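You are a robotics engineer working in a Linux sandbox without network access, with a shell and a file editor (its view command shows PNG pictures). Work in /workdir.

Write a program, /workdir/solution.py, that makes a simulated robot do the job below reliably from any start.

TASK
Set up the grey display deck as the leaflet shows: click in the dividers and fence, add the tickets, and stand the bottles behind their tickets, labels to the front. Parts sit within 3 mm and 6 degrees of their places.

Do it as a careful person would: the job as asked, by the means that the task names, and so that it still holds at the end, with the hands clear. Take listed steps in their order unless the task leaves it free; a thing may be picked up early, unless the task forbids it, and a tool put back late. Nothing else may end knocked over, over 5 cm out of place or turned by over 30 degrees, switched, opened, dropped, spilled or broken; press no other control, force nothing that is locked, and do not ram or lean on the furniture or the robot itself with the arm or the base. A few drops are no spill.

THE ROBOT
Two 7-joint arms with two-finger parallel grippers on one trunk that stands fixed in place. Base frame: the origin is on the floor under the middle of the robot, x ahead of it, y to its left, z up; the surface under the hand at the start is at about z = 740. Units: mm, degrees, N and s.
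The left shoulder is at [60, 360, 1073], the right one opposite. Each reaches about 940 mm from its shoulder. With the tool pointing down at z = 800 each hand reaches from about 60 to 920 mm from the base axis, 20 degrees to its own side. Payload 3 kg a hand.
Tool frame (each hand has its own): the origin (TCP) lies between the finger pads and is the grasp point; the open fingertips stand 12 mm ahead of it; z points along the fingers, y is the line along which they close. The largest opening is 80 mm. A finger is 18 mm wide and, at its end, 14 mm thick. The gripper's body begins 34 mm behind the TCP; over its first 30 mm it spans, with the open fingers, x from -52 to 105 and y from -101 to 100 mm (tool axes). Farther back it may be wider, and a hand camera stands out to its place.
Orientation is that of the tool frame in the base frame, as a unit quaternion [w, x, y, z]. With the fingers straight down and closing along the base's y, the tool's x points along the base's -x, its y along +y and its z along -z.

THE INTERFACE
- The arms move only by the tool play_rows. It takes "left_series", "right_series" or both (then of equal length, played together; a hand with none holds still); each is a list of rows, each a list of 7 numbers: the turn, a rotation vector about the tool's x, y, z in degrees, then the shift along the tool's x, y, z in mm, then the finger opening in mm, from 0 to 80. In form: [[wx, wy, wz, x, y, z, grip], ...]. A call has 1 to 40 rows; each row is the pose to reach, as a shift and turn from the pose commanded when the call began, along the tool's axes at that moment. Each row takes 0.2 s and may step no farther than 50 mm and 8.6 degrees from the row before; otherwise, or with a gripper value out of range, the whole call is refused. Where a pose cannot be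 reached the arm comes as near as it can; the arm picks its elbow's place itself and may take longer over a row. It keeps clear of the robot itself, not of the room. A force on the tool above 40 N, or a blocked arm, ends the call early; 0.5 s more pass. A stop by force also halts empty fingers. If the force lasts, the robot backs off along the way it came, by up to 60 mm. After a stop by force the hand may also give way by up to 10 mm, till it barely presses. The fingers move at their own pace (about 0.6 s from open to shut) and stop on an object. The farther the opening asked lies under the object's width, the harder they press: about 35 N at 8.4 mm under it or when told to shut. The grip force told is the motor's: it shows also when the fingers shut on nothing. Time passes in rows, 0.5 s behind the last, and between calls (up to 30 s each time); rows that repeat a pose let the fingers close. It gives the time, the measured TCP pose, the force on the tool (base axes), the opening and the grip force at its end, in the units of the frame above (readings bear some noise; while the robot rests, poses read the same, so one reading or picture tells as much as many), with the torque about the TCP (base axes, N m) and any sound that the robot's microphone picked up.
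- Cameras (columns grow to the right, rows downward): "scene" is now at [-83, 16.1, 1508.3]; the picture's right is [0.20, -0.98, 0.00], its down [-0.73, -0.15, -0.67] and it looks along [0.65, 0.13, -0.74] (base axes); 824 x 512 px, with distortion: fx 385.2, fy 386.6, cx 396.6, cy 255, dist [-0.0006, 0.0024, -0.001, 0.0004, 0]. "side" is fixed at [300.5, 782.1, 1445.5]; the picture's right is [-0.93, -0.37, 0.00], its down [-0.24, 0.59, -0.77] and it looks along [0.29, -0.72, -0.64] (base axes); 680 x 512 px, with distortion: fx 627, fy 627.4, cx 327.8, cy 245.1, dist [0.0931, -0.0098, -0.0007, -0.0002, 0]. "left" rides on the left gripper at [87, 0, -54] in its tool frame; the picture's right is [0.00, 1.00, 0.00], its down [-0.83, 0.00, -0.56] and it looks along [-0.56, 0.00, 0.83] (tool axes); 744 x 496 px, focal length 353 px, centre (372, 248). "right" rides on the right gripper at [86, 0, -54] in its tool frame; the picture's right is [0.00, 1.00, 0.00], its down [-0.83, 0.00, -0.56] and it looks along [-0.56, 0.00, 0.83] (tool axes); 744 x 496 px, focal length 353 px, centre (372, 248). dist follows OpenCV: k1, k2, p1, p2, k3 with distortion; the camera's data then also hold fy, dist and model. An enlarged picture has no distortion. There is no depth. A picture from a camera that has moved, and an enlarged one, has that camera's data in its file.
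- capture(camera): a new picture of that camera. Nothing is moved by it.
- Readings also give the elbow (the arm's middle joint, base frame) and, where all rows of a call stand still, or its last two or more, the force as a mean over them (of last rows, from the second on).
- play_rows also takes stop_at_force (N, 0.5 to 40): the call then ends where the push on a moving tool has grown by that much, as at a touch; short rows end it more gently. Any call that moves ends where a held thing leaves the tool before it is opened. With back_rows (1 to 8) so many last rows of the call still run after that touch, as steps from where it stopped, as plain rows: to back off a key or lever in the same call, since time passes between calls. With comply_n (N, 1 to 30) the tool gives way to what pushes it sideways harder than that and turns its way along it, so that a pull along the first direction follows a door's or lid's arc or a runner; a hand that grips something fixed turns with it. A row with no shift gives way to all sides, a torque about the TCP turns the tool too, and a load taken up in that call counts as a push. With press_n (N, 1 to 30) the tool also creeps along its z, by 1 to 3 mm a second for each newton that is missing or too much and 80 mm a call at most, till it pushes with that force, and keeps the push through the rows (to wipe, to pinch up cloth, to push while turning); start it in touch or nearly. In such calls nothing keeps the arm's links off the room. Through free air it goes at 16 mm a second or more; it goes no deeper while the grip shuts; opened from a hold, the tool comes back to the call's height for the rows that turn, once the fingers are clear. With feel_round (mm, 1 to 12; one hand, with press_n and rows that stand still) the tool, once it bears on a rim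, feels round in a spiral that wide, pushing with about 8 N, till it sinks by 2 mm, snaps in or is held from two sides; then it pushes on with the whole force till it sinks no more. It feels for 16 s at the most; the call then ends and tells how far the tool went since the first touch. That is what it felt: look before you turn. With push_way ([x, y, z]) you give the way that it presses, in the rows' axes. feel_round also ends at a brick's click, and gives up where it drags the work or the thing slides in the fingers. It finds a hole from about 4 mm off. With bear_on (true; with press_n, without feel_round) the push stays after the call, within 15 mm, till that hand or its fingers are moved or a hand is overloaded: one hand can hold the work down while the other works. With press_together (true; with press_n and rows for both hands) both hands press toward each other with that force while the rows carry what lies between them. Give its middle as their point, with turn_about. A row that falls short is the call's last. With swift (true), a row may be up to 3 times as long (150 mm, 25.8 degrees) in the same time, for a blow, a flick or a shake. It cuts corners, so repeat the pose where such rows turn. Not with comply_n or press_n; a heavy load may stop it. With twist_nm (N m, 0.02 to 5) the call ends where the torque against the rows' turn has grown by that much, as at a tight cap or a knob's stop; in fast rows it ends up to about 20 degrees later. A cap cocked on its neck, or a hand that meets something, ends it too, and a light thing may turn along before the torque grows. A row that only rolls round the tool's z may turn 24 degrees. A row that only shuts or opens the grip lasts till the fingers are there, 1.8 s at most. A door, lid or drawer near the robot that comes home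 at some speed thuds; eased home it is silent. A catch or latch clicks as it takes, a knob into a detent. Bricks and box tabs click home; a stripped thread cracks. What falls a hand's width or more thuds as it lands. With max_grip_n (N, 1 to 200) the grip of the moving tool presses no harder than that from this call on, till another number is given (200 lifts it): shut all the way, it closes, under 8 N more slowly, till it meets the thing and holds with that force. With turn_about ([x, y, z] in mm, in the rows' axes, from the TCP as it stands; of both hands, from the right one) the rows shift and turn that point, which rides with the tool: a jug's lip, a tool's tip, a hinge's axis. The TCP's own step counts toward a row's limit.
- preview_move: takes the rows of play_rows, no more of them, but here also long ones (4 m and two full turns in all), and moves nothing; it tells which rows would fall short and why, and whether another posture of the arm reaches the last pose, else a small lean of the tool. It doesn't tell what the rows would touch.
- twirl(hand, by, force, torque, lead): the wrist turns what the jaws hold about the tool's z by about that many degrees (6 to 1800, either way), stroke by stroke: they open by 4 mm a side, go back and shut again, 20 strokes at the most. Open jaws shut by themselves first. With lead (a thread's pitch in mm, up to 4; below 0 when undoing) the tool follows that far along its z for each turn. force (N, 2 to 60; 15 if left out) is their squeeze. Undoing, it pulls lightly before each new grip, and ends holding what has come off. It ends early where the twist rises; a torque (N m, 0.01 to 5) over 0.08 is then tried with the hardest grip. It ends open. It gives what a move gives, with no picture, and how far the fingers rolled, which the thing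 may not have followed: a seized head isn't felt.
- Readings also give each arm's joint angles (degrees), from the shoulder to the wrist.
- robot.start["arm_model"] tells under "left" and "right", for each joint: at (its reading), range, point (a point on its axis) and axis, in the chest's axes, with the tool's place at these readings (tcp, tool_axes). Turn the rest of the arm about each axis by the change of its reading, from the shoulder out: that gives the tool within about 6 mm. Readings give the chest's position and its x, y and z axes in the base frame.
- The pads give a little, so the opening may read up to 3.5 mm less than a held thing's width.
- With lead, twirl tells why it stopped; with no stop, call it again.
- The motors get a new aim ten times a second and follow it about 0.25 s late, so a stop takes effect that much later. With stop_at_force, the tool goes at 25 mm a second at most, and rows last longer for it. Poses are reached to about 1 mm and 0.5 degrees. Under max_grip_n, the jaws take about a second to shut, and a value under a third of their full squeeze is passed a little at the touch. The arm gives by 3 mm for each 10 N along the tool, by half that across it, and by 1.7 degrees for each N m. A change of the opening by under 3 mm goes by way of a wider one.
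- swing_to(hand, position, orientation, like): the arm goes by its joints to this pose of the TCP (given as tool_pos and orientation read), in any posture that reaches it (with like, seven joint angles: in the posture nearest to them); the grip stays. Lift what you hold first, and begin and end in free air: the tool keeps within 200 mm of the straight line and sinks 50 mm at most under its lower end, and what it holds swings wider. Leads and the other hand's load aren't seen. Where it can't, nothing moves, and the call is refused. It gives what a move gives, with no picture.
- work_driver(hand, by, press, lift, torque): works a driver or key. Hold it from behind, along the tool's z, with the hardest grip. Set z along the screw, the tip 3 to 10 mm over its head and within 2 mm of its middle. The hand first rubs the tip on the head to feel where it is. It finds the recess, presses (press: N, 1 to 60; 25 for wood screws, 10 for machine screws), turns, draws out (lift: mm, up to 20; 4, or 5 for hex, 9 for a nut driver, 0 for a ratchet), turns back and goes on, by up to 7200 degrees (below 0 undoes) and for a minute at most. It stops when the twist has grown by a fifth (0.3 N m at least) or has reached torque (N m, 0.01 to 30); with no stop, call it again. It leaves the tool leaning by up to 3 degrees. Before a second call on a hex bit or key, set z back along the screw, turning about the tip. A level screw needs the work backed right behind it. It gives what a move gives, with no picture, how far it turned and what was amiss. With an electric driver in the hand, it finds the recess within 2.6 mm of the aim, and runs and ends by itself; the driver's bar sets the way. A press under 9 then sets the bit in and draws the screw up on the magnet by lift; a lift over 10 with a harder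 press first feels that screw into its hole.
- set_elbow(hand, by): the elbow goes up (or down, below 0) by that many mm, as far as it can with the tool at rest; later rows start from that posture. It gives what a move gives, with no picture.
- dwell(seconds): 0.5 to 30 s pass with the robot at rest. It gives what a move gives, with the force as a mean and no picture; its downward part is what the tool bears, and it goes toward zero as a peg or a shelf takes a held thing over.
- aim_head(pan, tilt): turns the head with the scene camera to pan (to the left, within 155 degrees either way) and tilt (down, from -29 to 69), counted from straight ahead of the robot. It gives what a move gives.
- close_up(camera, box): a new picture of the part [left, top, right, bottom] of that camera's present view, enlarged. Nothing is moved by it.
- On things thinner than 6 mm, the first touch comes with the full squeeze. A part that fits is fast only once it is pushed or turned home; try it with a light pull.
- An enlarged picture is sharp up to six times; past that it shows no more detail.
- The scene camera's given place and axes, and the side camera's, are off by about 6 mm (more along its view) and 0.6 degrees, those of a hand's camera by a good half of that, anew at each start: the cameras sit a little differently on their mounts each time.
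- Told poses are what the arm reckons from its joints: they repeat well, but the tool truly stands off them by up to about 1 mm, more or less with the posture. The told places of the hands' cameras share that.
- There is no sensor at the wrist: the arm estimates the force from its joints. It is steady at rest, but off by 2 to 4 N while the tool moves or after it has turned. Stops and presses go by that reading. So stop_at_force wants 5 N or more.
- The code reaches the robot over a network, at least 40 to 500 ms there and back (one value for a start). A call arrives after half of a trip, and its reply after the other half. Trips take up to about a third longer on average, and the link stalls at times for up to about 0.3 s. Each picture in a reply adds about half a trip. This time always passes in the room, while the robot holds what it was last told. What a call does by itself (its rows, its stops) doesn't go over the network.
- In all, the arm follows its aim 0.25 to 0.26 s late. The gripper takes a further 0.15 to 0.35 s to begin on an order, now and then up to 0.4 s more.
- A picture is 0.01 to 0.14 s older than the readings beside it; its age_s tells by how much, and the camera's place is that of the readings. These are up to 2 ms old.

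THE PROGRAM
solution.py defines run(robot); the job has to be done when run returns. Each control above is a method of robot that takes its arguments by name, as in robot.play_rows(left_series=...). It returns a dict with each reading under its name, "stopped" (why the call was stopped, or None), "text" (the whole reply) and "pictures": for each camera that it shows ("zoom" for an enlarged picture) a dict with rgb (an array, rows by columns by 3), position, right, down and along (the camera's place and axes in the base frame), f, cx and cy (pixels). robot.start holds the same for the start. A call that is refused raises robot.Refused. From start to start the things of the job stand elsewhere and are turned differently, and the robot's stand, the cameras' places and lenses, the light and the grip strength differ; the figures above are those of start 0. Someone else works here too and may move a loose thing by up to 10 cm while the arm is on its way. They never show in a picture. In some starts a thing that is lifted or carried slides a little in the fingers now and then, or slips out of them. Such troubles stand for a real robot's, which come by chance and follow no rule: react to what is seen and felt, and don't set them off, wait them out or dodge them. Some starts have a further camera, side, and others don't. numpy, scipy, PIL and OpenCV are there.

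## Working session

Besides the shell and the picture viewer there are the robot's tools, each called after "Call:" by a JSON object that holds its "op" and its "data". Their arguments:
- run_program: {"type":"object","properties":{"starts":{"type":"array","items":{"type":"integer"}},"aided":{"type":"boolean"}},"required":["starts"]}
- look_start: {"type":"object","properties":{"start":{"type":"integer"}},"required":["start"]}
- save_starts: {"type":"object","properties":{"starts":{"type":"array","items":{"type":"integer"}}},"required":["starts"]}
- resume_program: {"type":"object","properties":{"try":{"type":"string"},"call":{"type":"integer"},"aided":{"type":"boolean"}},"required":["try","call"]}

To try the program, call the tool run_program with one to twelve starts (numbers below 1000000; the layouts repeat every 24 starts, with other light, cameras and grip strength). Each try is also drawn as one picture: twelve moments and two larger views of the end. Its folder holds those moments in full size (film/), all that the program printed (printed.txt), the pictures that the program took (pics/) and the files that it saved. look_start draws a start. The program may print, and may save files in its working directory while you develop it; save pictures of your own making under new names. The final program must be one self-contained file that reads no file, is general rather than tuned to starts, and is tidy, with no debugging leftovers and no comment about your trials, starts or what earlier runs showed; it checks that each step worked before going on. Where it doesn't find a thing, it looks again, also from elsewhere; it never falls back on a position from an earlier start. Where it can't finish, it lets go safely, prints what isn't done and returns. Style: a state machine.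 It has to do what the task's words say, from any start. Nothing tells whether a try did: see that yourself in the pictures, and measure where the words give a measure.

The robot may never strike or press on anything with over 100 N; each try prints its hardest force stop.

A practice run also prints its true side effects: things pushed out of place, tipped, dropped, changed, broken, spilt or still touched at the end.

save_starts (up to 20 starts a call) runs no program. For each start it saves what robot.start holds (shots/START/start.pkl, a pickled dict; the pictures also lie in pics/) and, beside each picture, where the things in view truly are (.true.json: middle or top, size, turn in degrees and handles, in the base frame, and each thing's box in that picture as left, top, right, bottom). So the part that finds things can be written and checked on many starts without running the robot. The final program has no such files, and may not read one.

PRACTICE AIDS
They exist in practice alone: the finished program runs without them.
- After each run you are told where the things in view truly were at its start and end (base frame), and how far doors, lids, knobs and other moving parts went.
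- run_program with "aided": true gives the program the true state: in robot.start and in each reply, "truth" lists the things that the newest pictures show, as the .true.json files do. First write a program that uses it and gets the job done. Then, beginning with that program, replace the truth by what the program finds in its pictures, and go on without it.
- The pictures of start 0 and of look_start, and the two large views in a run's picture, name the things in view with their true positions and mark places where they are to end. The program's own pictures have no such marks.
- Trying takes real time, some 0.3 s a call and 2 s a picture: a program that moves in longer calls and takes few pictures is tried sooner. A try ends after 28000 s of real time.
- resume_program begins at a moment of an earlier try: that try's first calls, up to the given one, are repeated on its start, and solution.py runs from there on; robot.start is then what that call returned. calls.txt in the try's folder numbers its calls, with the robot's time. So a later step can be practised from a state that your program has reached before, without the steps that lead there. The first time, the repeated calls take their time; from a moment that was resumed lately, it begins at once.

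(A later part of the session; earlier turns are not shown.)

```bash
cd /workdir && cat src/c_vision.py src/cc_colours.py src/d_kinematics.py src/dd_world.py
```

```text
# ----------------------------------------------------------------------------
# Pictures, and fitting shapes to their edges
# ----------------------------------------------------------------------------

@dataclass
class Mount:
    """How a camera truly sits, relative to its told place."""
    error: Pose = field(default_factory=Pose)


def sample(image, uv):
    """Bilinear samples of an image at pixel positions of any shape; zero outside it."""
    flat = np.nan_to_num(uv.reshape(-1, 2)).astype(np.float32)
    count = len(flat)
    flat = np.pad(flat, ((0, -count % 1024 + 1024), (0, 0))).reshape(-1, 1024, 2)
    values = cv2.remap(image, flat, None, cv2.INTER_LINEAR)
    return values.reshape((-1,) + image.shape[2:])[:count].reshape(uv.shape[:-1] + image.shape[2:])


def edge_ways(image, faint):
    """At each pixel the doubled direction across an edge, nearly a unit vector where the edge is clear."""
    gx, gy = (cv2.Scharr(image, -1, *order, scale=1 / 32) for order in ((1, 0), (0, 1)))
    xx, yy, xy = (cv2.transform(product, np.full((1, 3), 1 / 3)) for product in (gx * gx, gy * gy, gx * gy))
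    return np.dstack([xx - yy, 2 * xy]) / (xx + yy + faint ** 2)[..., None]


class View:
    """One picture, free of distortion, with the camera that took it."""

    def __init__(self, picture, mount, blockers=()):
        axes = np.column_stack([picture["right"], picture["down"], picture["along"]])
        self.told = Pose(picture["position"], Rotation.from_matrix(axes).as_matrix())
        self.mount, self.blockers = mount, list(blockers)
        self.f = float(picture["f"])
        self.centre = np.array([picture["cx"], picture["cy"]]) - 0.5
        rgb = np.ascontiguousarray(picture["rgb"])
        if "dist" in picture:
            (cx, cy), f = self.centre, self.f
            rgb = cv2.undistort(rgb, np.array([[f, 0, cx], [0, picture["fy"], cy], [0, 0, 1]]),
                                np.array(picture["dist"], float), None,
                                np.array([[f, 0, cx], [0, f, cy], [0, 0, 1]]))
        self.rgb = rgb.astype(np.float32)
        self.size = np.array(rgb.shape[1::-1])
        self.tone = cv2.GaussianBlur(np.log(self.rgb + 25), (0, 0), 0.8)
        self.cache = {}

    @property
    def pose(self):
        return self.told @ self.mount.error

    def uncovered(self, bodies):
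        """One where the picture shows neither the camera's own fingers nor one of the bodies."""
        area = np.ones(self.rgb.shape[:2], np.float32)
        for shape, pose in [*self.blockers, *bodies]:
            for hull in shape.hulls:
                points = pose.place(hull)
                points = points[self.pose.local(points)[:, 2] > 10]
                if len(points) > 2:
                    uv = np.clip(self.project(points), -1e4, 1e4).astype(np.int32)
                    cv2.fillConvexPoly(area, cv2.convexHull(uv), 0)
        return area

    @cached_property
    def open_area(self):
        return self.uncovered([])

    def project(self, points, pose=None):
        q = (pose or self.pose).local(points)
        return self.f * q[..., :2] / np.maximum(q[..., 2:], 1.0) + self.centre

    def holds(self, uv, margin=3):
        return ((uv > margin) & (uv < self.size - 1 - margin)).all(-1)

    def scale(self, points):
        """Pixels per mm at these points."""
        return self.f / np.maximum(self.pose.local(points)[..., 2], 1.0)

    def hidden(self, points, bodies):
        """Which points lie behind one of the bodies, each a (shape, pose)."""
        hidden = np.zeros(len(points), bool)
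        for shape, pose in bodies:
            start, eye = pose.local(points), pose.local(self.pose.p)
            way = unit(eye - start) + 1e-9
            low, high = shape.bounds
            a, b = (low - start) / way, (high - start) / way
            near = np.maximum(np.minimum(a, b).max(1), 0.5)
            far = np.minimum(np.maximum(a, b).min(1), np.linalg.norm(eye - start, axis=1))
            crossing = np.flatnonzero((far > near) & ~hidden)
            if len(crossing):
                steps = near[crossing, None] + (far - near)[crossing, None] * np.linspace(0, 1, 50) ** 1.5
                path = start[crossing, None] + steps[..., None] * way[crossing, None]
                hidden[crossing] = (shape.distance(path) < -0.15).any(1)
        return hidden

    def edge_field(self, blur):
        """The picture's edges, smeared over blur pixels."""
        blur = round(max(blur, 0.7), 1)
        if blur not in self.cache:
            smooth = cv2.GaussianBlur(self.tone, (0, 0), min(0.5 * blur, 1.2))
            self.cache[blur] = cv2.GaussianBlur(edge_ways(smooth, 0.025), (0, 0), blur)
        return self.cache[blur]

    def outline(self, shape, pose, others=()):
        """The shape's edge points (in its own frame) that this view shows, and their normals in it."""
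        points, ways = shape.edges(pose.local(self.pose.p))
        world = pose.place(points)
        uv = self.project(world)
        along = self.project(pose.place(points + ways)) - uv
        keep = self.holds(uv) & (np.linalg.norm(along, axis=1) > 0.15 * self.scale(world))
        keep[keep] = ~self.hidden(world[keep], [(shape, pose), *self.blockers, *others])
        return points[keep], unit(along[keep]) @ np.array([[0, 1], [-1, 0]])

    def edge_score(self, world, normals, blur):
        """How well edges with these normals show at these points (last axis but one)."""
        doubled = np.column_stack([normals[:, 0] ** 2 - normals[:, 1] ** 2, 2 * normals.prod(1)])
        return (sample(self.edge_field(blur), self.project(world)) * doubled).sum(-1)


class Match:
    """A shape's edge points paired with the nearest clear edges, within reach mm, of one view."""

    def __init__(self, view, shape, pose, reach, others=()):
        points, normals = view.outline(shape, pose, others)
        self.view, self.expected = view, points
        world = pose.place(points)
        uv, scale = view.project(world), view.scale(world)
        span = np.maximum(reach * scale, 1.5)[:, None]
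        limit = np.ceil(span.max(initial=1.5)) + 1.5
        steps = np.arange(-limit, limit + 0.1, 0.5)
        line = uv[:, None] + steps[:, None] * normals[:, None]
        sideways = (normals @ np.array([[0, -1], [1, 0]]))[:, None]
        profile = sum(sample(view.tone, line + k * sideways) for k in (-3, -1.5, 0, 1.5, 3)) / 5
        slope = np.sqrt(((profile[:, 2:] - profile[:, :-2]) ** 2).mean(2))
        left, centre, right, steps = slope[:, :-2], slope[:, 1:-1], slope[:, 2:], steps[2:-2]
        peak = (centre >= left) & (centre > right) & (centre > 0.012) & (np.abs(steps) <= span)
        merit = peak * np.sqrt(centre) * np.exp(-(steps / span) ** 2)
        best = (np.arange(len(points)), merit.argmax(1))
        bend = np.minimum(left[best] - 2 * centre[best] + right[best], -1e-9)
        offset = steps[best[1]] + 0.25 * (left[best] - right[best]) / bend
        found = (merit[best] > 0) & view.holds(uv + offset[:, None] * normals)
        self.points, self.normals, self.scale = points[found], normals[found], scale[found]
        self.target = (uv + offset[:, None] * normals)[found]
        self.strength = np.minimum(centre[best][found] / 0.04, 1.0)
        self.weights = self.strength

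    def misses(self, pose, camera=None):
        """Distances in mm between the edge points at this pose and their edges."""
        uv = self.view.project(pose.place(self.points), camera)
        return ((uv - self.target) * self.normals).sum(1) / self.scale

    def reweigh(self, pose, spread, camera=None):
        self.weights = self.strength / (1 + (self.misses(pose, camera) / spread) ** 2)

    def agreeing(self, pose):
        return np.abs(self.misses(pose)) < np.maximum(0.5, 0.9 / self.scale)


def refine(views, shape, pose, freedom, others=(), reaches=(3.0, 2.0, 1.2, 0.8)):
    """Fit a pose to the edges. freedom: how far it may be off along and about its own axes.
    Gives the pose and the share of its visible edge points that lie on edges."""
    freedom = np.array(freedom, float)
    free = np.eye(6)[freedom > 0] * freedom
    start, x = pose, np.zeros(len(free))
    for reach in reaches:
        matches = [Match(view, shape, pose, reach, others) for view in views]
        for _ in range(3):
            for m in matches:
                m.reweigh(pose, reach / 3)

            def residuals(x):
                moved = start @ Pose.of(x @ free)
                return np.concatenate([m.misses(moved) * m.weights / 0.6 for m in matches] + [x])
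            x = solve(residuals, x, rounds=1)
            pose = start @ Pose.of(x @ free)
    return pose, sum(m.agreeing(pose).sum() for m in matches) / max(sum(len(m.expected) for m in matches), 30)


def slide(views, shape, pose, span, step, turns=(0,), others=(), axes=np.eye(3)):
    """The best fit among poses shifted by up to span mm along two axes and turned about the third."""
    offsets = np.arange(-span, span + 0.01, step)
    shifts = lattice(offsets, offsets) @ axes[:2]
    best = (-np.inf, pose)
    for angle in turns:
        turned = Pose(pose.p, turn(axes[2] * angle) @ pose.R)
        turned = turned.shifted(middle(shape, pose) - middle(shape, turned))
        total, count = np.zeros(len(shifts)), 0
        for view in views:
            points, normals = view.outline(shape, turned, others)
            skip = 1 + len(points) // 200
            world = turned.place(points[::skip]) + shifts[:, None]
            blur = min(0.5 * step * view.scale(middle(shape, pose)), 6)
            total += view.edge_score(world, normals[::skip], blur).sum(1)
            count += world.shape[1]
        if total.max() / max(count, 20) > best[0]:
            best = (total.max() / max(count, 20), turned.shifted(shifts[total.argmax()]))
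    return best[1], best[0]


# ----------------------------------------------------------------------------
# Colours
# ----------------------------------------------------------------------------

def ramp(value, zero, one):
    return np.clip((value - zero) / (one - zero), 0, 1)


def colours(view):
    """How much each pixel looks like each material of the kit, from 0 to 1."""
    if "colours" not in view.cache:
        log = np.log(cv2.GaussianBlur(view.rgb, (0, 0), 0.9) + 8)
        a, b, light = log[..., 0] - log[..., 1], log[..., 2] - log[..., 1], log.max(2)
        hue, strength = np.degrees(np.arctan2(b, a)), np.hypot(a, b)
        wood = (np.abs(hue + 55) < 30) & (strength > 0.1) & (strength < 0.55) & (light > 4.2)
        wood_hue, wood_light = (np.median(hue[wood]), np.median(light[wood])) if wood.sum() > 500 else (-55, 5.0)
        light = light - wood_light

        def near(centre, width):
            return ramp(np.abs(wrap(hue - centre)), width + 10, width)
        view.cache["colours"] = {name: share.astype(np.float32) for name, share in {
            "table": near(wood_hue, 14) * ramp(strength, 0.03, 0.07) * ramp(light, -1.3, -1.0),
            "slate": near(135, 30) * ramp(strength, 0.06, 0.14) * ramp(strength, 0.7, 0.5),
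            "blue": near(130, 25) * ramp(strength, 0.1, 0.3),
            "green": near(-160, 30) * ramp(strength, 0.1, 0.22),
            "pink": near(15, 25) * ramp(strength, 0.1, 0.2) * ramp(strength, 0.95, 0.75) * ramp(light, -1.0, -0.7),
            "red": near(0, 12) * ramp(strength, 0.45, 0.75),
            "brown": near(-15, 25) * ramp(light, -0.45, -0.75),
            "khaki": ramp(wrap(wood_hue - hue), 6, 14) * near(wood_hue - 25, 18) * ramp(strength, 0.08, 0.16)
            * ramp(strength, 0.9, 0.7),
            "cream": near(-70, 20) * ramp(strength, 0.05, 0.12) * ramp(light, -0.3, 0.0),
            "yellow": near(-83, 12) * ramp(strength, 0.35, 0.6),
            "white": ramp(strength, 0.17, 0.09) * ramp(light, -0.7, -0.4),
            "black": ramp(light, -0.5, -0.9) * ramp(strength, 0.35, 0.2),
        }.items()}
    return view.cache["colours"]


def colour_share(views, material, points):
    """How much the points look like the material, as a mean over the views that show them."""
    total, count = np.zeros(points.shape[:-1]), np.zeros(points.shape[:-1])
    for view in views:
        uv = view.project(points)
        shown = sample(view.open_area, uv)
        total += shown * sample(colours(view)[material], uv)
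        count += shown
    return total / np.maximum(count, 0.7)


# ----------------------------------------------------------------------------
# Kinematics of an arm
# ----------------------------------------------------------------------------

class Chain:
    """Forward and inverse kinematics for many postures at once."""
    MARGINS = np.array([8, 8, 8, 12, 10, 8, 12])     # kept from the joints' limits
    EASE = np.array([10, 10, 10, 15, 10, 10, 10])    # a joint feels strained this near to them

    def __init__(self, model, chest):
        self.at = np.array(model["at"], float)
        self.low = np.array(model["range"])[:, 0] + self.MARGINS
        self.high = np.array(model["range"])[:, 1] - self.MARGINS
        self.low[3] = max(self.low[3], 42.0)         # the elbow is never planned straighter
        self.points = chest.place(model["point"])
        self.axes = unit(model["axis"]) @ chest.R.T
        self.tool = chest @ Pose(model["tcp"], Rotation.from_matrix(np.transpose(model["tool_axes"])).as_matrix())

    def forward(self, q):
        """Tool positions and axes, and each joint's point and axis, for postures q."""
        R, t = np.broadcast_to(np.eye(3), (len(q), 3, 3)), np.zeros((len(q), 3))
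        points, axes = [], []
        for point, axis, angle in zip(self.points, self.axes, np.radians(q - self.at).T):
            points.append(R @ point + t)
            axes.append(R @ axis)
            k = np.cross(np.eye(3), axis)
            R = R @ (np.eye(3) + np.sin(angle)[:, None, None] * k + (1 - np.cos(angle))[:, None, None] * (k @ k))
            t = points[-1] - R @ point
        return R @ self.tool.p + t, R @ self.tool.R, np.stack(points, 1), np.stack(axes, 1)

    def inward(self, point):
        """The level direction from a point to the shoulder."""
        return unit((self.points[0] - point) * (1, 1, 0))

    def inverse(self, poses, like=None):
        """For each pose the easiest posture, or the one near like, and its strain: infinite out of reach."""
        p, R = np.array([pose.p for pose in poses]), np.array([pose.R for pose in poses])
        if like is not None:
            return self.converge(p, R, np.broadcast_to(like, (len(p), 7)))
        swivels = (0,) if min(pose.lean for pose in poses) > 140 else (-70, 0, 70)
        seeds = lattice(swivels, np.linspace(self.low[6], self.high[6], 7)[1::2])
        p, R = np.repeat(p, len(seeds), 0), np.repeat(R, len(seeds), 0)
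        q = np.tile([0.0, 15, 10, 110, 0, 70, 0], (len(p), 1))
        q[:, 0] = self.axes[0, 2] * np.degrees(np.arctan2(*(p - self.points[0])[:, 1::-1].T)) - 10
        q[:, [4, 6]] = np.tile(seeds, (len(poses), 1))
        q, strain = self.converge(p, R, q)
        best = strain.reshape(len(poses), -1).argmin(1) + len(seeds) * np.arange(len(poses))
        return q[best], strain[best]

    def converge(self, p, R, q):
        elbow = q[:, 2]
        for step in range(24):
            tcp, axes_now, points, axes = self.forward(q)
            spin = Rotation.from_matrix(R @ axes_now.transpose(0, 2, 1)).as_rotvec()
            error = np.hstack([(p - tcp) / 300, spin])
            J = np.concatenate([np.cross(axes, tcp[:, None] - points) / 300, axes], 2).transpose(0, 2, 1)
            settle = np.zeros_like(q)
            settle[:, 2] = np.radians(elbow - q[:, 2]) * (0.3 if step < 17 else 0)
            wanted = error[..., None] - J @ settle[..., None]
            change = J.transpose(0, 2, 1) @ np.linalg.solve(J @ J.transpose(0, 2, 1) + 0.003 * np.eye(6), wanted)
            change = np.degrees(change[..., 0] + settle)
            change /= np.maximum(np.abs(change).max(1, keepdims=True) / 25, 1)
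            q = np.clip(q + change, self.low - 1, self.high + 1)
        room = np.minimum(q - self.low, self.high - q)
        strain = 2 * np.exp(-room / self.EASE).sum(1) + (q[:, 4] / 60) ** 2 + ((q[:, 2] - 10) / 40) ** 2
        strain[(np.abs(error).max(1) > 0.004) | (room.min(1) < 0)] = np.inf
        return q, strain

    def balls(self, q):
        """Centres of balls that cover the forearm and wrist in one posture."""
        points = self.forward(np.array([q], float))[2][0]
        return np.vstack([np.linspace(points[3], points[4], 6), (points[4] + points[6]) / 2])


# ----------------------------------------------------------------------------
# The parts, and what is known about the table
# ----------------------------------------------------------------------------

class Trouble(Exception):
    """A step did not work out."""


@dataclass(eq=False)
class Kind:
    name: str
    shape: object
    paints: list     # pairs of a material and points inside the shape that it covers


def plate_kind(name, shape, material):
    a = shape.length / 2 - 6
    return Kind(name, shape, [(material, lattice(np.linspace(-a, a, 9), [0], (4, shape.height - 2)))])


def bottle_kind(name, body, label, cap):
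    def rings(radius, *heights):
        return np.array([radius * way + Z * z for z in heights for way in (X, Y, -X, -Y)])
    return Kind(name, BOTTLE, [(body, rings(18, 10, 96)), (label, rings(12, 50)), (cap, rings(8, 135))])


DIVIDER_KIND = plate_kind("divider", DIVIDER, "white")
FENCE_KIND = plate_kind("fence", FENCE, "blue")
TICKET_KINDS = {product: plate_kind(f"{product} ticket", TICKET, material) for product, material in
                (("pine", "khaki"), ("whitener", "green"), ("rose", "pink"))}
BOTTLE_KINDS = {"pine": bottle_kind("pine bottle", "brown", "cream", "white"),
                "whitener": bottle_kind("whitener bottle", "white", "green", "yellow"),
                "rose": bottle_kind("rose bottle", "red", "white", "black")}


@dataclass(eq=False)
class Thing:
    kind: Kind
    pose: Pose
    sure: float = 1.0     # of which way it faces

    @property
    def shape(self):
        return self.kind.shape


class World:
    def __init__(self, table):
        self.table, self.deck, self.leaflet, self.map = table, None, None, None
        self.loose, self.placed = [], []

    def bodies(self, without=None):
        """Each known obstacle as (shape, pose)."""
        fixed = [(shape, pose) for shape, pose in ((DECK, self.deck), (LEAFLET, self.leaflet)) if pose]
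        return fixed + [(t.shape, t.pose) for t in self.loose + self.placed if t is not without]

    def on_deck(self, pose):
        return DECK.distance(self.deck.local(pose.p)) < 1

    def obstacles(self, without=None):
        return Obstacles(self.table, self.bodies(without))


class Obstacles:
    def __init__(self, table, bodies):
        self.table = table
        self.points = np.vstack([np.zeros((0, 3))] + [pose.place(shape.skin) for shape, pose in bodies])

    def distance(self, shape, pose):
        """From a shape to the nearest obstacle, up to 40 mm."""
        low, high = shape.bounds
        local = pose.local(self.points)
        return shape.distance(local[((local > low - 40) & (local < high + 40)).all(1)]).min(initial=40.0)

    def height(self, shape, pose):
        """Of a shape's lowest point over the table."""
        return pose.place(shape.skin)[:, 2].min() - self.table

    def room(self, shape, pose):
        return min(self.distance(shape, pose), self.height(shape, pose))

    def room_for_arm(self, chain, q):
        balls = chain.balls(q)
        nearest = np.linalg.norm(self.points[:, None] - balls, axis=2).min(initial=500)
        return min(nearest, balls[:, 2].min() - self.table) - 68
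```

Call:
{"op": "run_program", "data": {"starts": [4], "aided": true}}

```text
start 4: the program ran to its end; ended at 297 s after 121 calls; force stops 0; side effects: none; picture: runs/016_start4/film.png
truly, at the start (base frame, mm): pine price ticket middle [523.0, 74.0, 759.0], turned -61.0 degrees; small pine disinfectant bottle middle [621.0, 220.0, 762.0], turned -92.0 degrees; small pine disinfectant bottle middle [622.0, 414.0, 763.0], turned -91.0 degrees; whitener price ticket middle [557.0, -51.0, 759.0], turned -93.0 degrees; small fabric whitener bottle middle [592.0, 325.0, 762.0], turned -85.0 degrees; small fabric whitener bottle middle [454.0, -65.0, 762.0], turned -160.0 degrees; rose price ticket middle [534.0, 146.0, 759.0], turned -151.0 degrees; small rose floor cleaner bottle middle [843.0, 371.0, 763.0], turned 171.0 degrees; small rose floor cleaner bottle middle [757.0, 242.0, 811.0], turned 43.0 degrees; lane divider middle [645.0, -114.0, 769.0], turned -99.0 degrees; lane divider middle [601.0, -169.0, 769.0], turned -76.0 degrees; front fence middle [704.0, -264.0, 756.0], turned -27.0 degrees
truly, at the end (base frame, mm): pine price ticket middle [523.0, 74.0, 759.0], turned -61.0 degrees; small pine disinfectant bottle middle [621.0, 220.0, 762.0], turned -92.0 degrees; small pine disinfectant bottle middle [622.0, 414.0, 763.0], turned -91.0 degrees; whitener price ticket middle [557.0, -51.0, 759.0], turned -93.0 degrees; small fabric whitener bottle middle [592.0, 325.0, 762.0], turned -85.0 degrees; small fabric whitener bottle middle [454.0, -65.0, 762.0], turned -160.0 degrees; rose price ticket middle [534.0, 146.0, 759.0], turned -151.0 degrees; small rose floor cleaner bottle middle [843.0, 371.0, 763.0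], turned 171.0 degrees; small rose floor cleaner bottle middle [757.0, 242.0, 811.0], turned 43.0 degrees; lane divider middle [705.0, 15.0, 779.0], turned -90.0 degrees; lane divider middle [704.0, 73.0, 781.0], turned -92.0 degrees; front fence middle [704.0, -264.0, 756.0], turned -27.0 degrees; offer peg middle [560.0, 558.0, 752.0], turned 90.0 degrees; drink mix name block middle [560.0, 645.0, 756.0], turned -85.0 degrees; offer peg middle [620.0, 558.0, 752.0], turned 90.0 degrees
Not done: the left divider, the fence, the pine ticket, the whitener ticket, the rose ticket, the back pine bottle, the back whitener bottle, the back rose bottle, the front pine bottle, the front whitener bottle, the front rose bottle
```

```bash
cd /workdir && cat runs/016_start4/log.txt | grep -v still | cut -c1-170; cat src/e_arm.py
```

```text
39 85s floor 758.1 [-1.3  0.5  6.7]
40 87s deck [588.4  50.5 758.1   0.    0.    0. ] [0.1 0.4 0. ]
43 98s anchor 0.9546436285097192
44 98s lanes (np.float64(5.003857988398522), ('pine', 'whitener', 'rose')) (np.float64(2.8859614685570705), ('rose', 'whitener', 'pine'))
44 98s   guess whitener bottle 1.64 0.73 [592. 325. 762.]
44 98s   guess whitener bottle 1.24 0.72 [453. -64. 762.]
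44 98s   guess pine bottle 1.17 0.74 [620. 221. 761.]
44 98s   guess pine bottle 1.07 0.71 [622. 416. 763.]
44 98s   guess rose bottle 0.90 0.73 [844. 372. 763.]
44 98s   guess whitener ticket 0.74 0.83 [558. -51. 759.]
44 98s   guess rose bottle 0.70 0.77 [758. 243. 811.]
44 98s   guess fence 0.69 0.92 [ 704. -263.  757.]
44 98s   guess divider 0.69 0.91 [ 645. -113.  769.]
44 98s   guess pine ticket 0.65 0.89 [523.  74. 759.]
44 98s   guess rose ticket 0.65 0.80 [534. 147. 759.]
44 98s   guess divider 0.51 0.83 [ 601. -168.  770.]
44 98s == the right divider right cost 0.7 grasp [ 0.  0. 50.] tilt 0 to [705.   15.2 750.1] -180
47 137s  sight 0.98 [ 1.6 -0.  -0.   0.   0.   0. ] TRUE d[ 1.8 -1.4 -0.4] yaw -0 tilt 0/0.0
49 139s  sight 0.97 [-2.3 -0.1 -0.1  0.   0.   0.1] TRUE d[-0.5 -1.1 -0.3] yaw -1 tilt 0/0.0
51 143s  gap 3.5 [-0.3  0.3 -0.8]
54 149s   deck 0.97 [ 0.1  0.2  0.4  0.   0.  -0. ]
55 149s   kept 0.94 [-0.4  0.1  0.4 -0.   0.   0.1] TRUE d[-0.1 -0.9  0. ] yaw 0 tilt 0/0.1
55 149s   slid 0.92 [-0.4  0.1  0.5 -0.   0.2  0.2] TRUE d[-0.  -0.9 -0.1] yaw 0 tilt 0/0.2
59 157s   deck 0.98 [ 0.   0.3  0.2 -0.   0.  -0. ]
60 157s   kept 0.98 [ 0.4 -0.5 -0.1 -0.  -0.   0. ] TRUE d[-1.  -0.6 -0.4] yaw 0 tilt 0/0.3
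60 157s   slid 0.96 [ 2.1 -0.6  0.8 -0.2 -3.4  0. ] TRUE d[-1.  -0.6 -1.3] yaw 0 tilt 0/3.2
63 162s   aim [-0.1 -0.1 10.6 -0.1  0.3 -0.1]
64 164s   lowered False 1.2 [-0.5  0.2  2.1] False
65 167s   pressed 0.2 [-7.3 -5.4 22. ] True
68 171s   deck 0.98 [-0.2  0.1  0.  -0.1 -0.  -0. ]
69 171s   inspect 0.94 [0. 0. 0. 0. 0. 0.] TRUE d[ 0.  -0.2 -0.1] yaw -0 tilt 0/0.0
69 171s == the left divider left cost 0.6 grasp [ 0.  0. 50.] tilt 0 to [704.9  86.  750.1] -180
74 186s  sight 0.98 [ 0.5  0.7 -0.   0.   0.  -0. ] TRUE d[ 0.1  0.2 -0.6] yaw -0 tilt 0/0.0
76 188s  sight 0.98 [-0.  -0.3 -0.   0.   0.   0. ] TRUE d[ 0.1 -0.  -0.5] yaw -0 tilt 0/0.0
78 192s  gap 3.5 [-0.1  0.5 -0.2]
81 198s   deck 0.93 [-0.2 -0.1  0.1  0.  -0.  -0. ]
82 198s   kept 0.98 [ 0.6 -0.2 -0.3 -0.  -0.   0.1] TRUE d[-0.  -0.7 -0.4] yaw -0 tilt 0/0.1
82 198s   slid 0.98 [ 0.6 -0.2 -0.3 -0.1  0.1  0.1] TRUE d[-0.  -0.8 -0.4] yaw -1 tilt 0/0.2
84 205s align: the left arm was stopped: stopped in row 1 (left hand): the held thing left the tool; the commanded pose is now the measured one
121 296s look_again: the divider is nowhere to be seen
121 296s END real 270 s cpu 112 s
# ----------------------------------------------------------------------------
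# Cameras and arms
# ----------------------------------------------------------------------------

DOWN = np.diag([-1.0, 1.0, -1.0])     # fingers straight down, camera on the robot's side


def pointing_down(position, yaw=0.0, tilt=0.0):
    """A tool pose; a positive tilt swings the fingers away from the camera's side."""
    return Pose(position, turn(Z * yaw) @ turn(-Y * tilt) @ DOWN)


def between(a, b, share):
    return Pose(a.p + share * (b.p - a.p), a.R @ turn(share * turn_vector(a.R.T @ b.R)))


def steps_between(a, b, step_mm, step_deg):
    return max(np.linalg.norm(b.p - a.p) / step_mm, np.linalg.norm(turn_vector(a.R.T @ b.R)) / step_deg, 1e-6)


def paced(path, step_mm, step_deg):
    """Poses along a path of waypoints, starting and ending gently, no farther apart than the steps."""
    marks = np.cumsum([0] + [steps_between(a, b, step_mm, step_deg) for a, b in zip(path, path[1:])])
    count, speeds = 0, np.zeros(0)
    while speeds.sum() < marks[-1]:
        count += 1
        speeds = np.minimum(0.34 * np.minimum(np.arange(count, 0, -1), np.arange(1, count + 1)), 1)
    poses = []
    for s in np.cumsum(speeds) * marks[-1] / speeds.sum():
        i = min(np.searchsorted(marks, s), len(path) - 1)
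        poses.append(between(path[i - 1], path[i], (s - marks[i - 1]) / (marks[i] - marks[i - 1])))
    return poses


class Link:
    """The robot, with its newest readings."""

    def __init__(self, robot):
        self.robot, self.readings, self.clicked = robot, dict(robot.start), False

    def __call__(self, control, **arguments):
        reply = getattr(self.robot, control)(**arguments)
        self.readings.update(reply)
        self.clicked |= any(line.startswith("heard") and ("snap" in line or "click" in line)
                            for line in reply["text"].splitlines())
        return reply


class Camera:
    def __init__(self, link, name, picture):
        self.link, self.name, self.mount = link, name, Mount()
        self.lens = View(picture, self.mount)

    def look(self, points=None, eye=None, blockers=()):
        """A new picture, enlarged to just show these points if any are given."""
        if points is None:
            self.lens = View(self.link("capture", camera=self.name)["pictures"][self.name], self.mount, blockers)
            return self.lens
        size = self.lens.size
        uv = np.clip(self.lens.project(points, eye), 0, size)
        half = np.clip((np.ptp(uv, axis=0) / size).max(), 1 / 5.5, 0.98) * size / 2
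        centre = np.clip((uv.min(0) + uv.max(0)) / 2, half, size - half)
        box = [int(round(v)) for v in (*(centre - half), *(centre + half))]
        return View(self.link("close_up", camera=self.name, box=box)["pictures"]["zoom"], self.mount, blockers)


class Arm:
    def __init__(self, link, world, side):
        self.link, self.world, self.side = link, world, side
        self.sign = 1 if side == "left" else -1
        start = link.readings
        chest = Pose(start["chest position"], np.transpose(start["chest axes"]))
        self.chain = Chain(start["arm_model"][side], chest)
        self.camera = Camera(link, side, start["pictures"][side])
        self.bracket = self.pose.inverse() @ self.camera.lens.told     # the camera's told place on the tool
        self.opening = 80.0
        self.held, self.hold = None, None     # the thing in the fingers, and its pose in the tool frame

    def reading(self, name):
        return np.array(self.link.readings[f"{self.side}_{name}"], float)

    @property
    def pose(self):
        w, *xyz = self.reading("orientation")
        return Pose(self.reading("tool_pos"), Rotation.from_quat([*xyz, w]).as_matrix())

    @property
    def joints(self):
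        return self.reading("joint angles")

    @property
    def gap(self):
        return float(self.reading("finger_gap"))

    def look(self, points=None):
        eye = self.pose @ self.bracket @ self.camera.mount.error
        return self.camera.look(points, eye, [(hand(self.gap, body=False), self.pose)])

    def play(self, steps, **options):
        """Play poses given relative to the tool as it stands."""
        rows = [[*map(float, turn_vector(s.R)), *map(float, s.p), self.opening] for s in steps]
        return self.link("play_rows", **{f"{self.side}_series": rows}, **options)

    def move(self, *legs, step_mm=45.0, step_deg=8.0, **options):
        """Go along legs, each a pose or a list of waypoints; gives the reply of the last call."""
        poses = [self.pose]
        for leg in legs:
            poses += paced([poses[-1], *(leg if isinstance(leg, list) else [leg])], step_mm, step_deg)
        for i in range(0, len(poses) - 1, 40):
            rows = poses[i + 1:i + 41]
            reply = self.play([poses[i].inverse() @ pose for pose in rows], **options)
            if reply["stopped"] or not self.at(rows[-1], 12, 4):
                break
        return reply

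    def creep(self, goal, force, step_mm=4.5):
        """Go slowly to the goal, or till the tool meets this force; tells whether it met it."""
        start = self.pose
        count = int(np.ceil(steps_between(start, goal, step_mm, 2.0)))
        rows = [start.inverse() @ between(start, goal, (i + 1) / count) for i in range(count)]
        return bool(self.play(rows, stop_at_force=force)["stopped"])

    def press(self, force, rows, **options):
        """Push straight down with this force for so many rows."""
        return self.play([Pose()] * rows, press_n=force, push_way=(-Z @ self.pose.R).tolist(), **options)

    def grip(self, opening, **options):
        self.opening = float(opening)
        return self.play([Pose()], **options)

    def swing(self, pose, like):
        x, y, z, w = Rotation.from_matrix(pose.R).as_quat().tolist()
        return self.link("swing_to", hand=self.side, position=pose.p.tolist(), orientation=[w, x, y, z],
                         like=like.tolist())

    def at(self, pose, mm=3.0, degrees=2.0):
        return steps_between(self.pose, pose, mm, degrees) < 1

    def room(self, obstacles, pose, posture):
        """How far hand, load and forearm stay from everything in this pose."""
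        bodies = [(hand(max(self.gap, self.opening)), pose)]
        bodies += [(self.held.shape, pose @ self.hold)] if self.held else []
        return min([obstacles.room(*body) for body in bodies] + [obstacles.room_for_arm(self.chain, posture)])

    def ladder(self, obstacles, pose, posture, levels):
        """Clear poses and postures over a pose, one for each level, drawn in where reach runs out."""
        pulls, inward = np.arange(0, 240, 12), self.chain.inward(pose.p)
        least = min(self.room(obstacles, pose, posture) - 1.5, 10)
        rungs = [(pose, posture)] * int((levels <= pose.p[2]).sum())
        poses = [Pose((*pose.p[:2], level), pose.R).shifted(pull * inward)
                 for level in levels[len(rungs):] for pull in pulls]
        if poses:
            postures, strains = self.chain.inverse(poses, posture)
            costs = strains.reshape(-1, len(pulls)) + pulls / 12
            for row, cost in enumerate(costs):
                i = row * len(pulls) + cost.argmin()
                if not np.isfinite(cost.min()) or self.room(obstacles, poses[i], postures[i]) < least:
                    break
                rungs.append((poses[i], postures[i]))
        return rungs

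    def route(self, goal, posture):
        """Legs that lead up, across by the joints and down to the goal, as low as clears everything,
        and the postures at both ends of the way across."""
        start, obstacles = self.pose, self.world.obstacles(without=self.held)
        levels = min(start.p[2], goal.p[2]) + np.arange(0, 480, 20)
        up, down = self.ladder(obstacles, start, self.joints, levels), self.ladder(obstacles, goal, posture, levels)
        for i in range(len(levels)):
            rise, fall = up[:i + 1], down[:i + 1]
            (a, qa), (b, qb) = rise[-1], fall[-1]
            shares = np.linspace(0, 1, 3 + int(max(np.abs(qb - qa).max() / 5, np.linalg.norm(b.p - a.p) / 20)))
            postures = qa + shares[:, None] * (qb - qa)
            way = [Pose(p, R) for p, R in zip(*self.chain.forward(postures)[:2])]
            way = [between(pose @ way[0].inverse() @ a, pose @ way[-1].inverse() @ b, s)
                   for pose, s in zip(way, shares)]
            if all(self.room(obstacles, pose, q) > 20 for pose, q in zip(way, postures)):
                return [pose for pose, _ in rise], way, [pose for pose, _ in fall[::-1]], (qa, qb)
        raise Trouble(f"there is no clear way for the {self.side} hand")

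    def go(self, *legs):
        """Move along legs through free air; tells whether the hand got to their end."""
        if not all(self.at(pose, 0.1, 0.1) for leg in legs for pose in leg):
            self.check(self.move(*legs, step_mm=38.0 if self.held else 48.0))
        return self.at(legs[-1][-1], 12, 4)

    def check(self, reply):
        if reply["stopped"]:
            raise Trouble(f"the {self.side} arm was stopped: {reply['stopped']}")

    def travel(self, goal):
        """Go to the goal through free air: by rows, or by the joints where the elbow or wrist has to come round."""
        (posture,), (strain,) = self.chain.inverse([goal])
        if not np.isfinite(strain):
            raise Trouble(f"the {self.side} hand cannot reach there")
        for attempt in range(3):
            rise, way, fall, (first, last) = self.route(goal, posture)
            by_joints = attempt or np.abs(last - first)[[2, 4]].max() > 25
            if not by_joints:
                self.go(rise, way, fall)
            elif self.go(rise):
                try:
                    self.check(self.swing(way[-1], last))
                    self.go(fall)
                except self.link.robot.Refused:
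                    self.go(way, fall)
            if self.at(goal, 12, 4):
                if not self.at(goal, 2.0, 0.7):
                    self.go([goal])
                return
            note("SHORT", self.side, goal.six(), self.pose.six(), posture, self.joints)
        raise Trouble(f"the {self.side} hand did not get there")

    def park(self):
        """Out to its own side, where it hides nothing from the head."""
        goal = pointing_down((370, 540 * self.sign, self.world.table + 370), -20 * self.sign)
        if not self.at(goal, 10, 5):
            self.travel(goal)

    def easiest(self, options, room=22):
        """Of (cost, pose) options, the reachable and clear one that costs and strains least."""
        postures, strains = self.chain.inverse([pose for _, pose in options])
        obstacles, costs = self.world.obstacles(without=self.held), strains + [cost for cost, _ in options]
        for i in np.argsort(costs)[:np.isfinite(costs).sum()]:
            if self.room(obstacles, options[i][1], postures[i]) > room:
                return options[i][1]
        return None

    def look_from(self, target, distance, yaws, points=None):
        """Go where the camera has the target before it and take a picture; None if there is no such place."""
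        pose = self.vantage(target, distance, yaws)
        if pose is not None:
            self.travel(pose)
            return self.look(points)

    def vantage(self, target, distance, yaws, above_axis=13.0):
        """An easy pose from which the camera has the target a little above the middle of its picture."""
        sight, options = self.bracket.R @ turn(X * above_axis) @ Z, []
        for (rank, yaw), tilt, pull in itertools.product(enumerate(yaws), (0, 10, -10, 20, -20, 30), (0, 40, 80)):
            R = pointing_down(target, yaw, tilt).R
            place = target + pull * self.chain.inward(target) - R @ (distance * sight + self.bracket.p)
            options.append((0.3 * rank + abs(tilt) / 15 + pull / 30, Pose(place, R)))
        return self.easiest(options)
```

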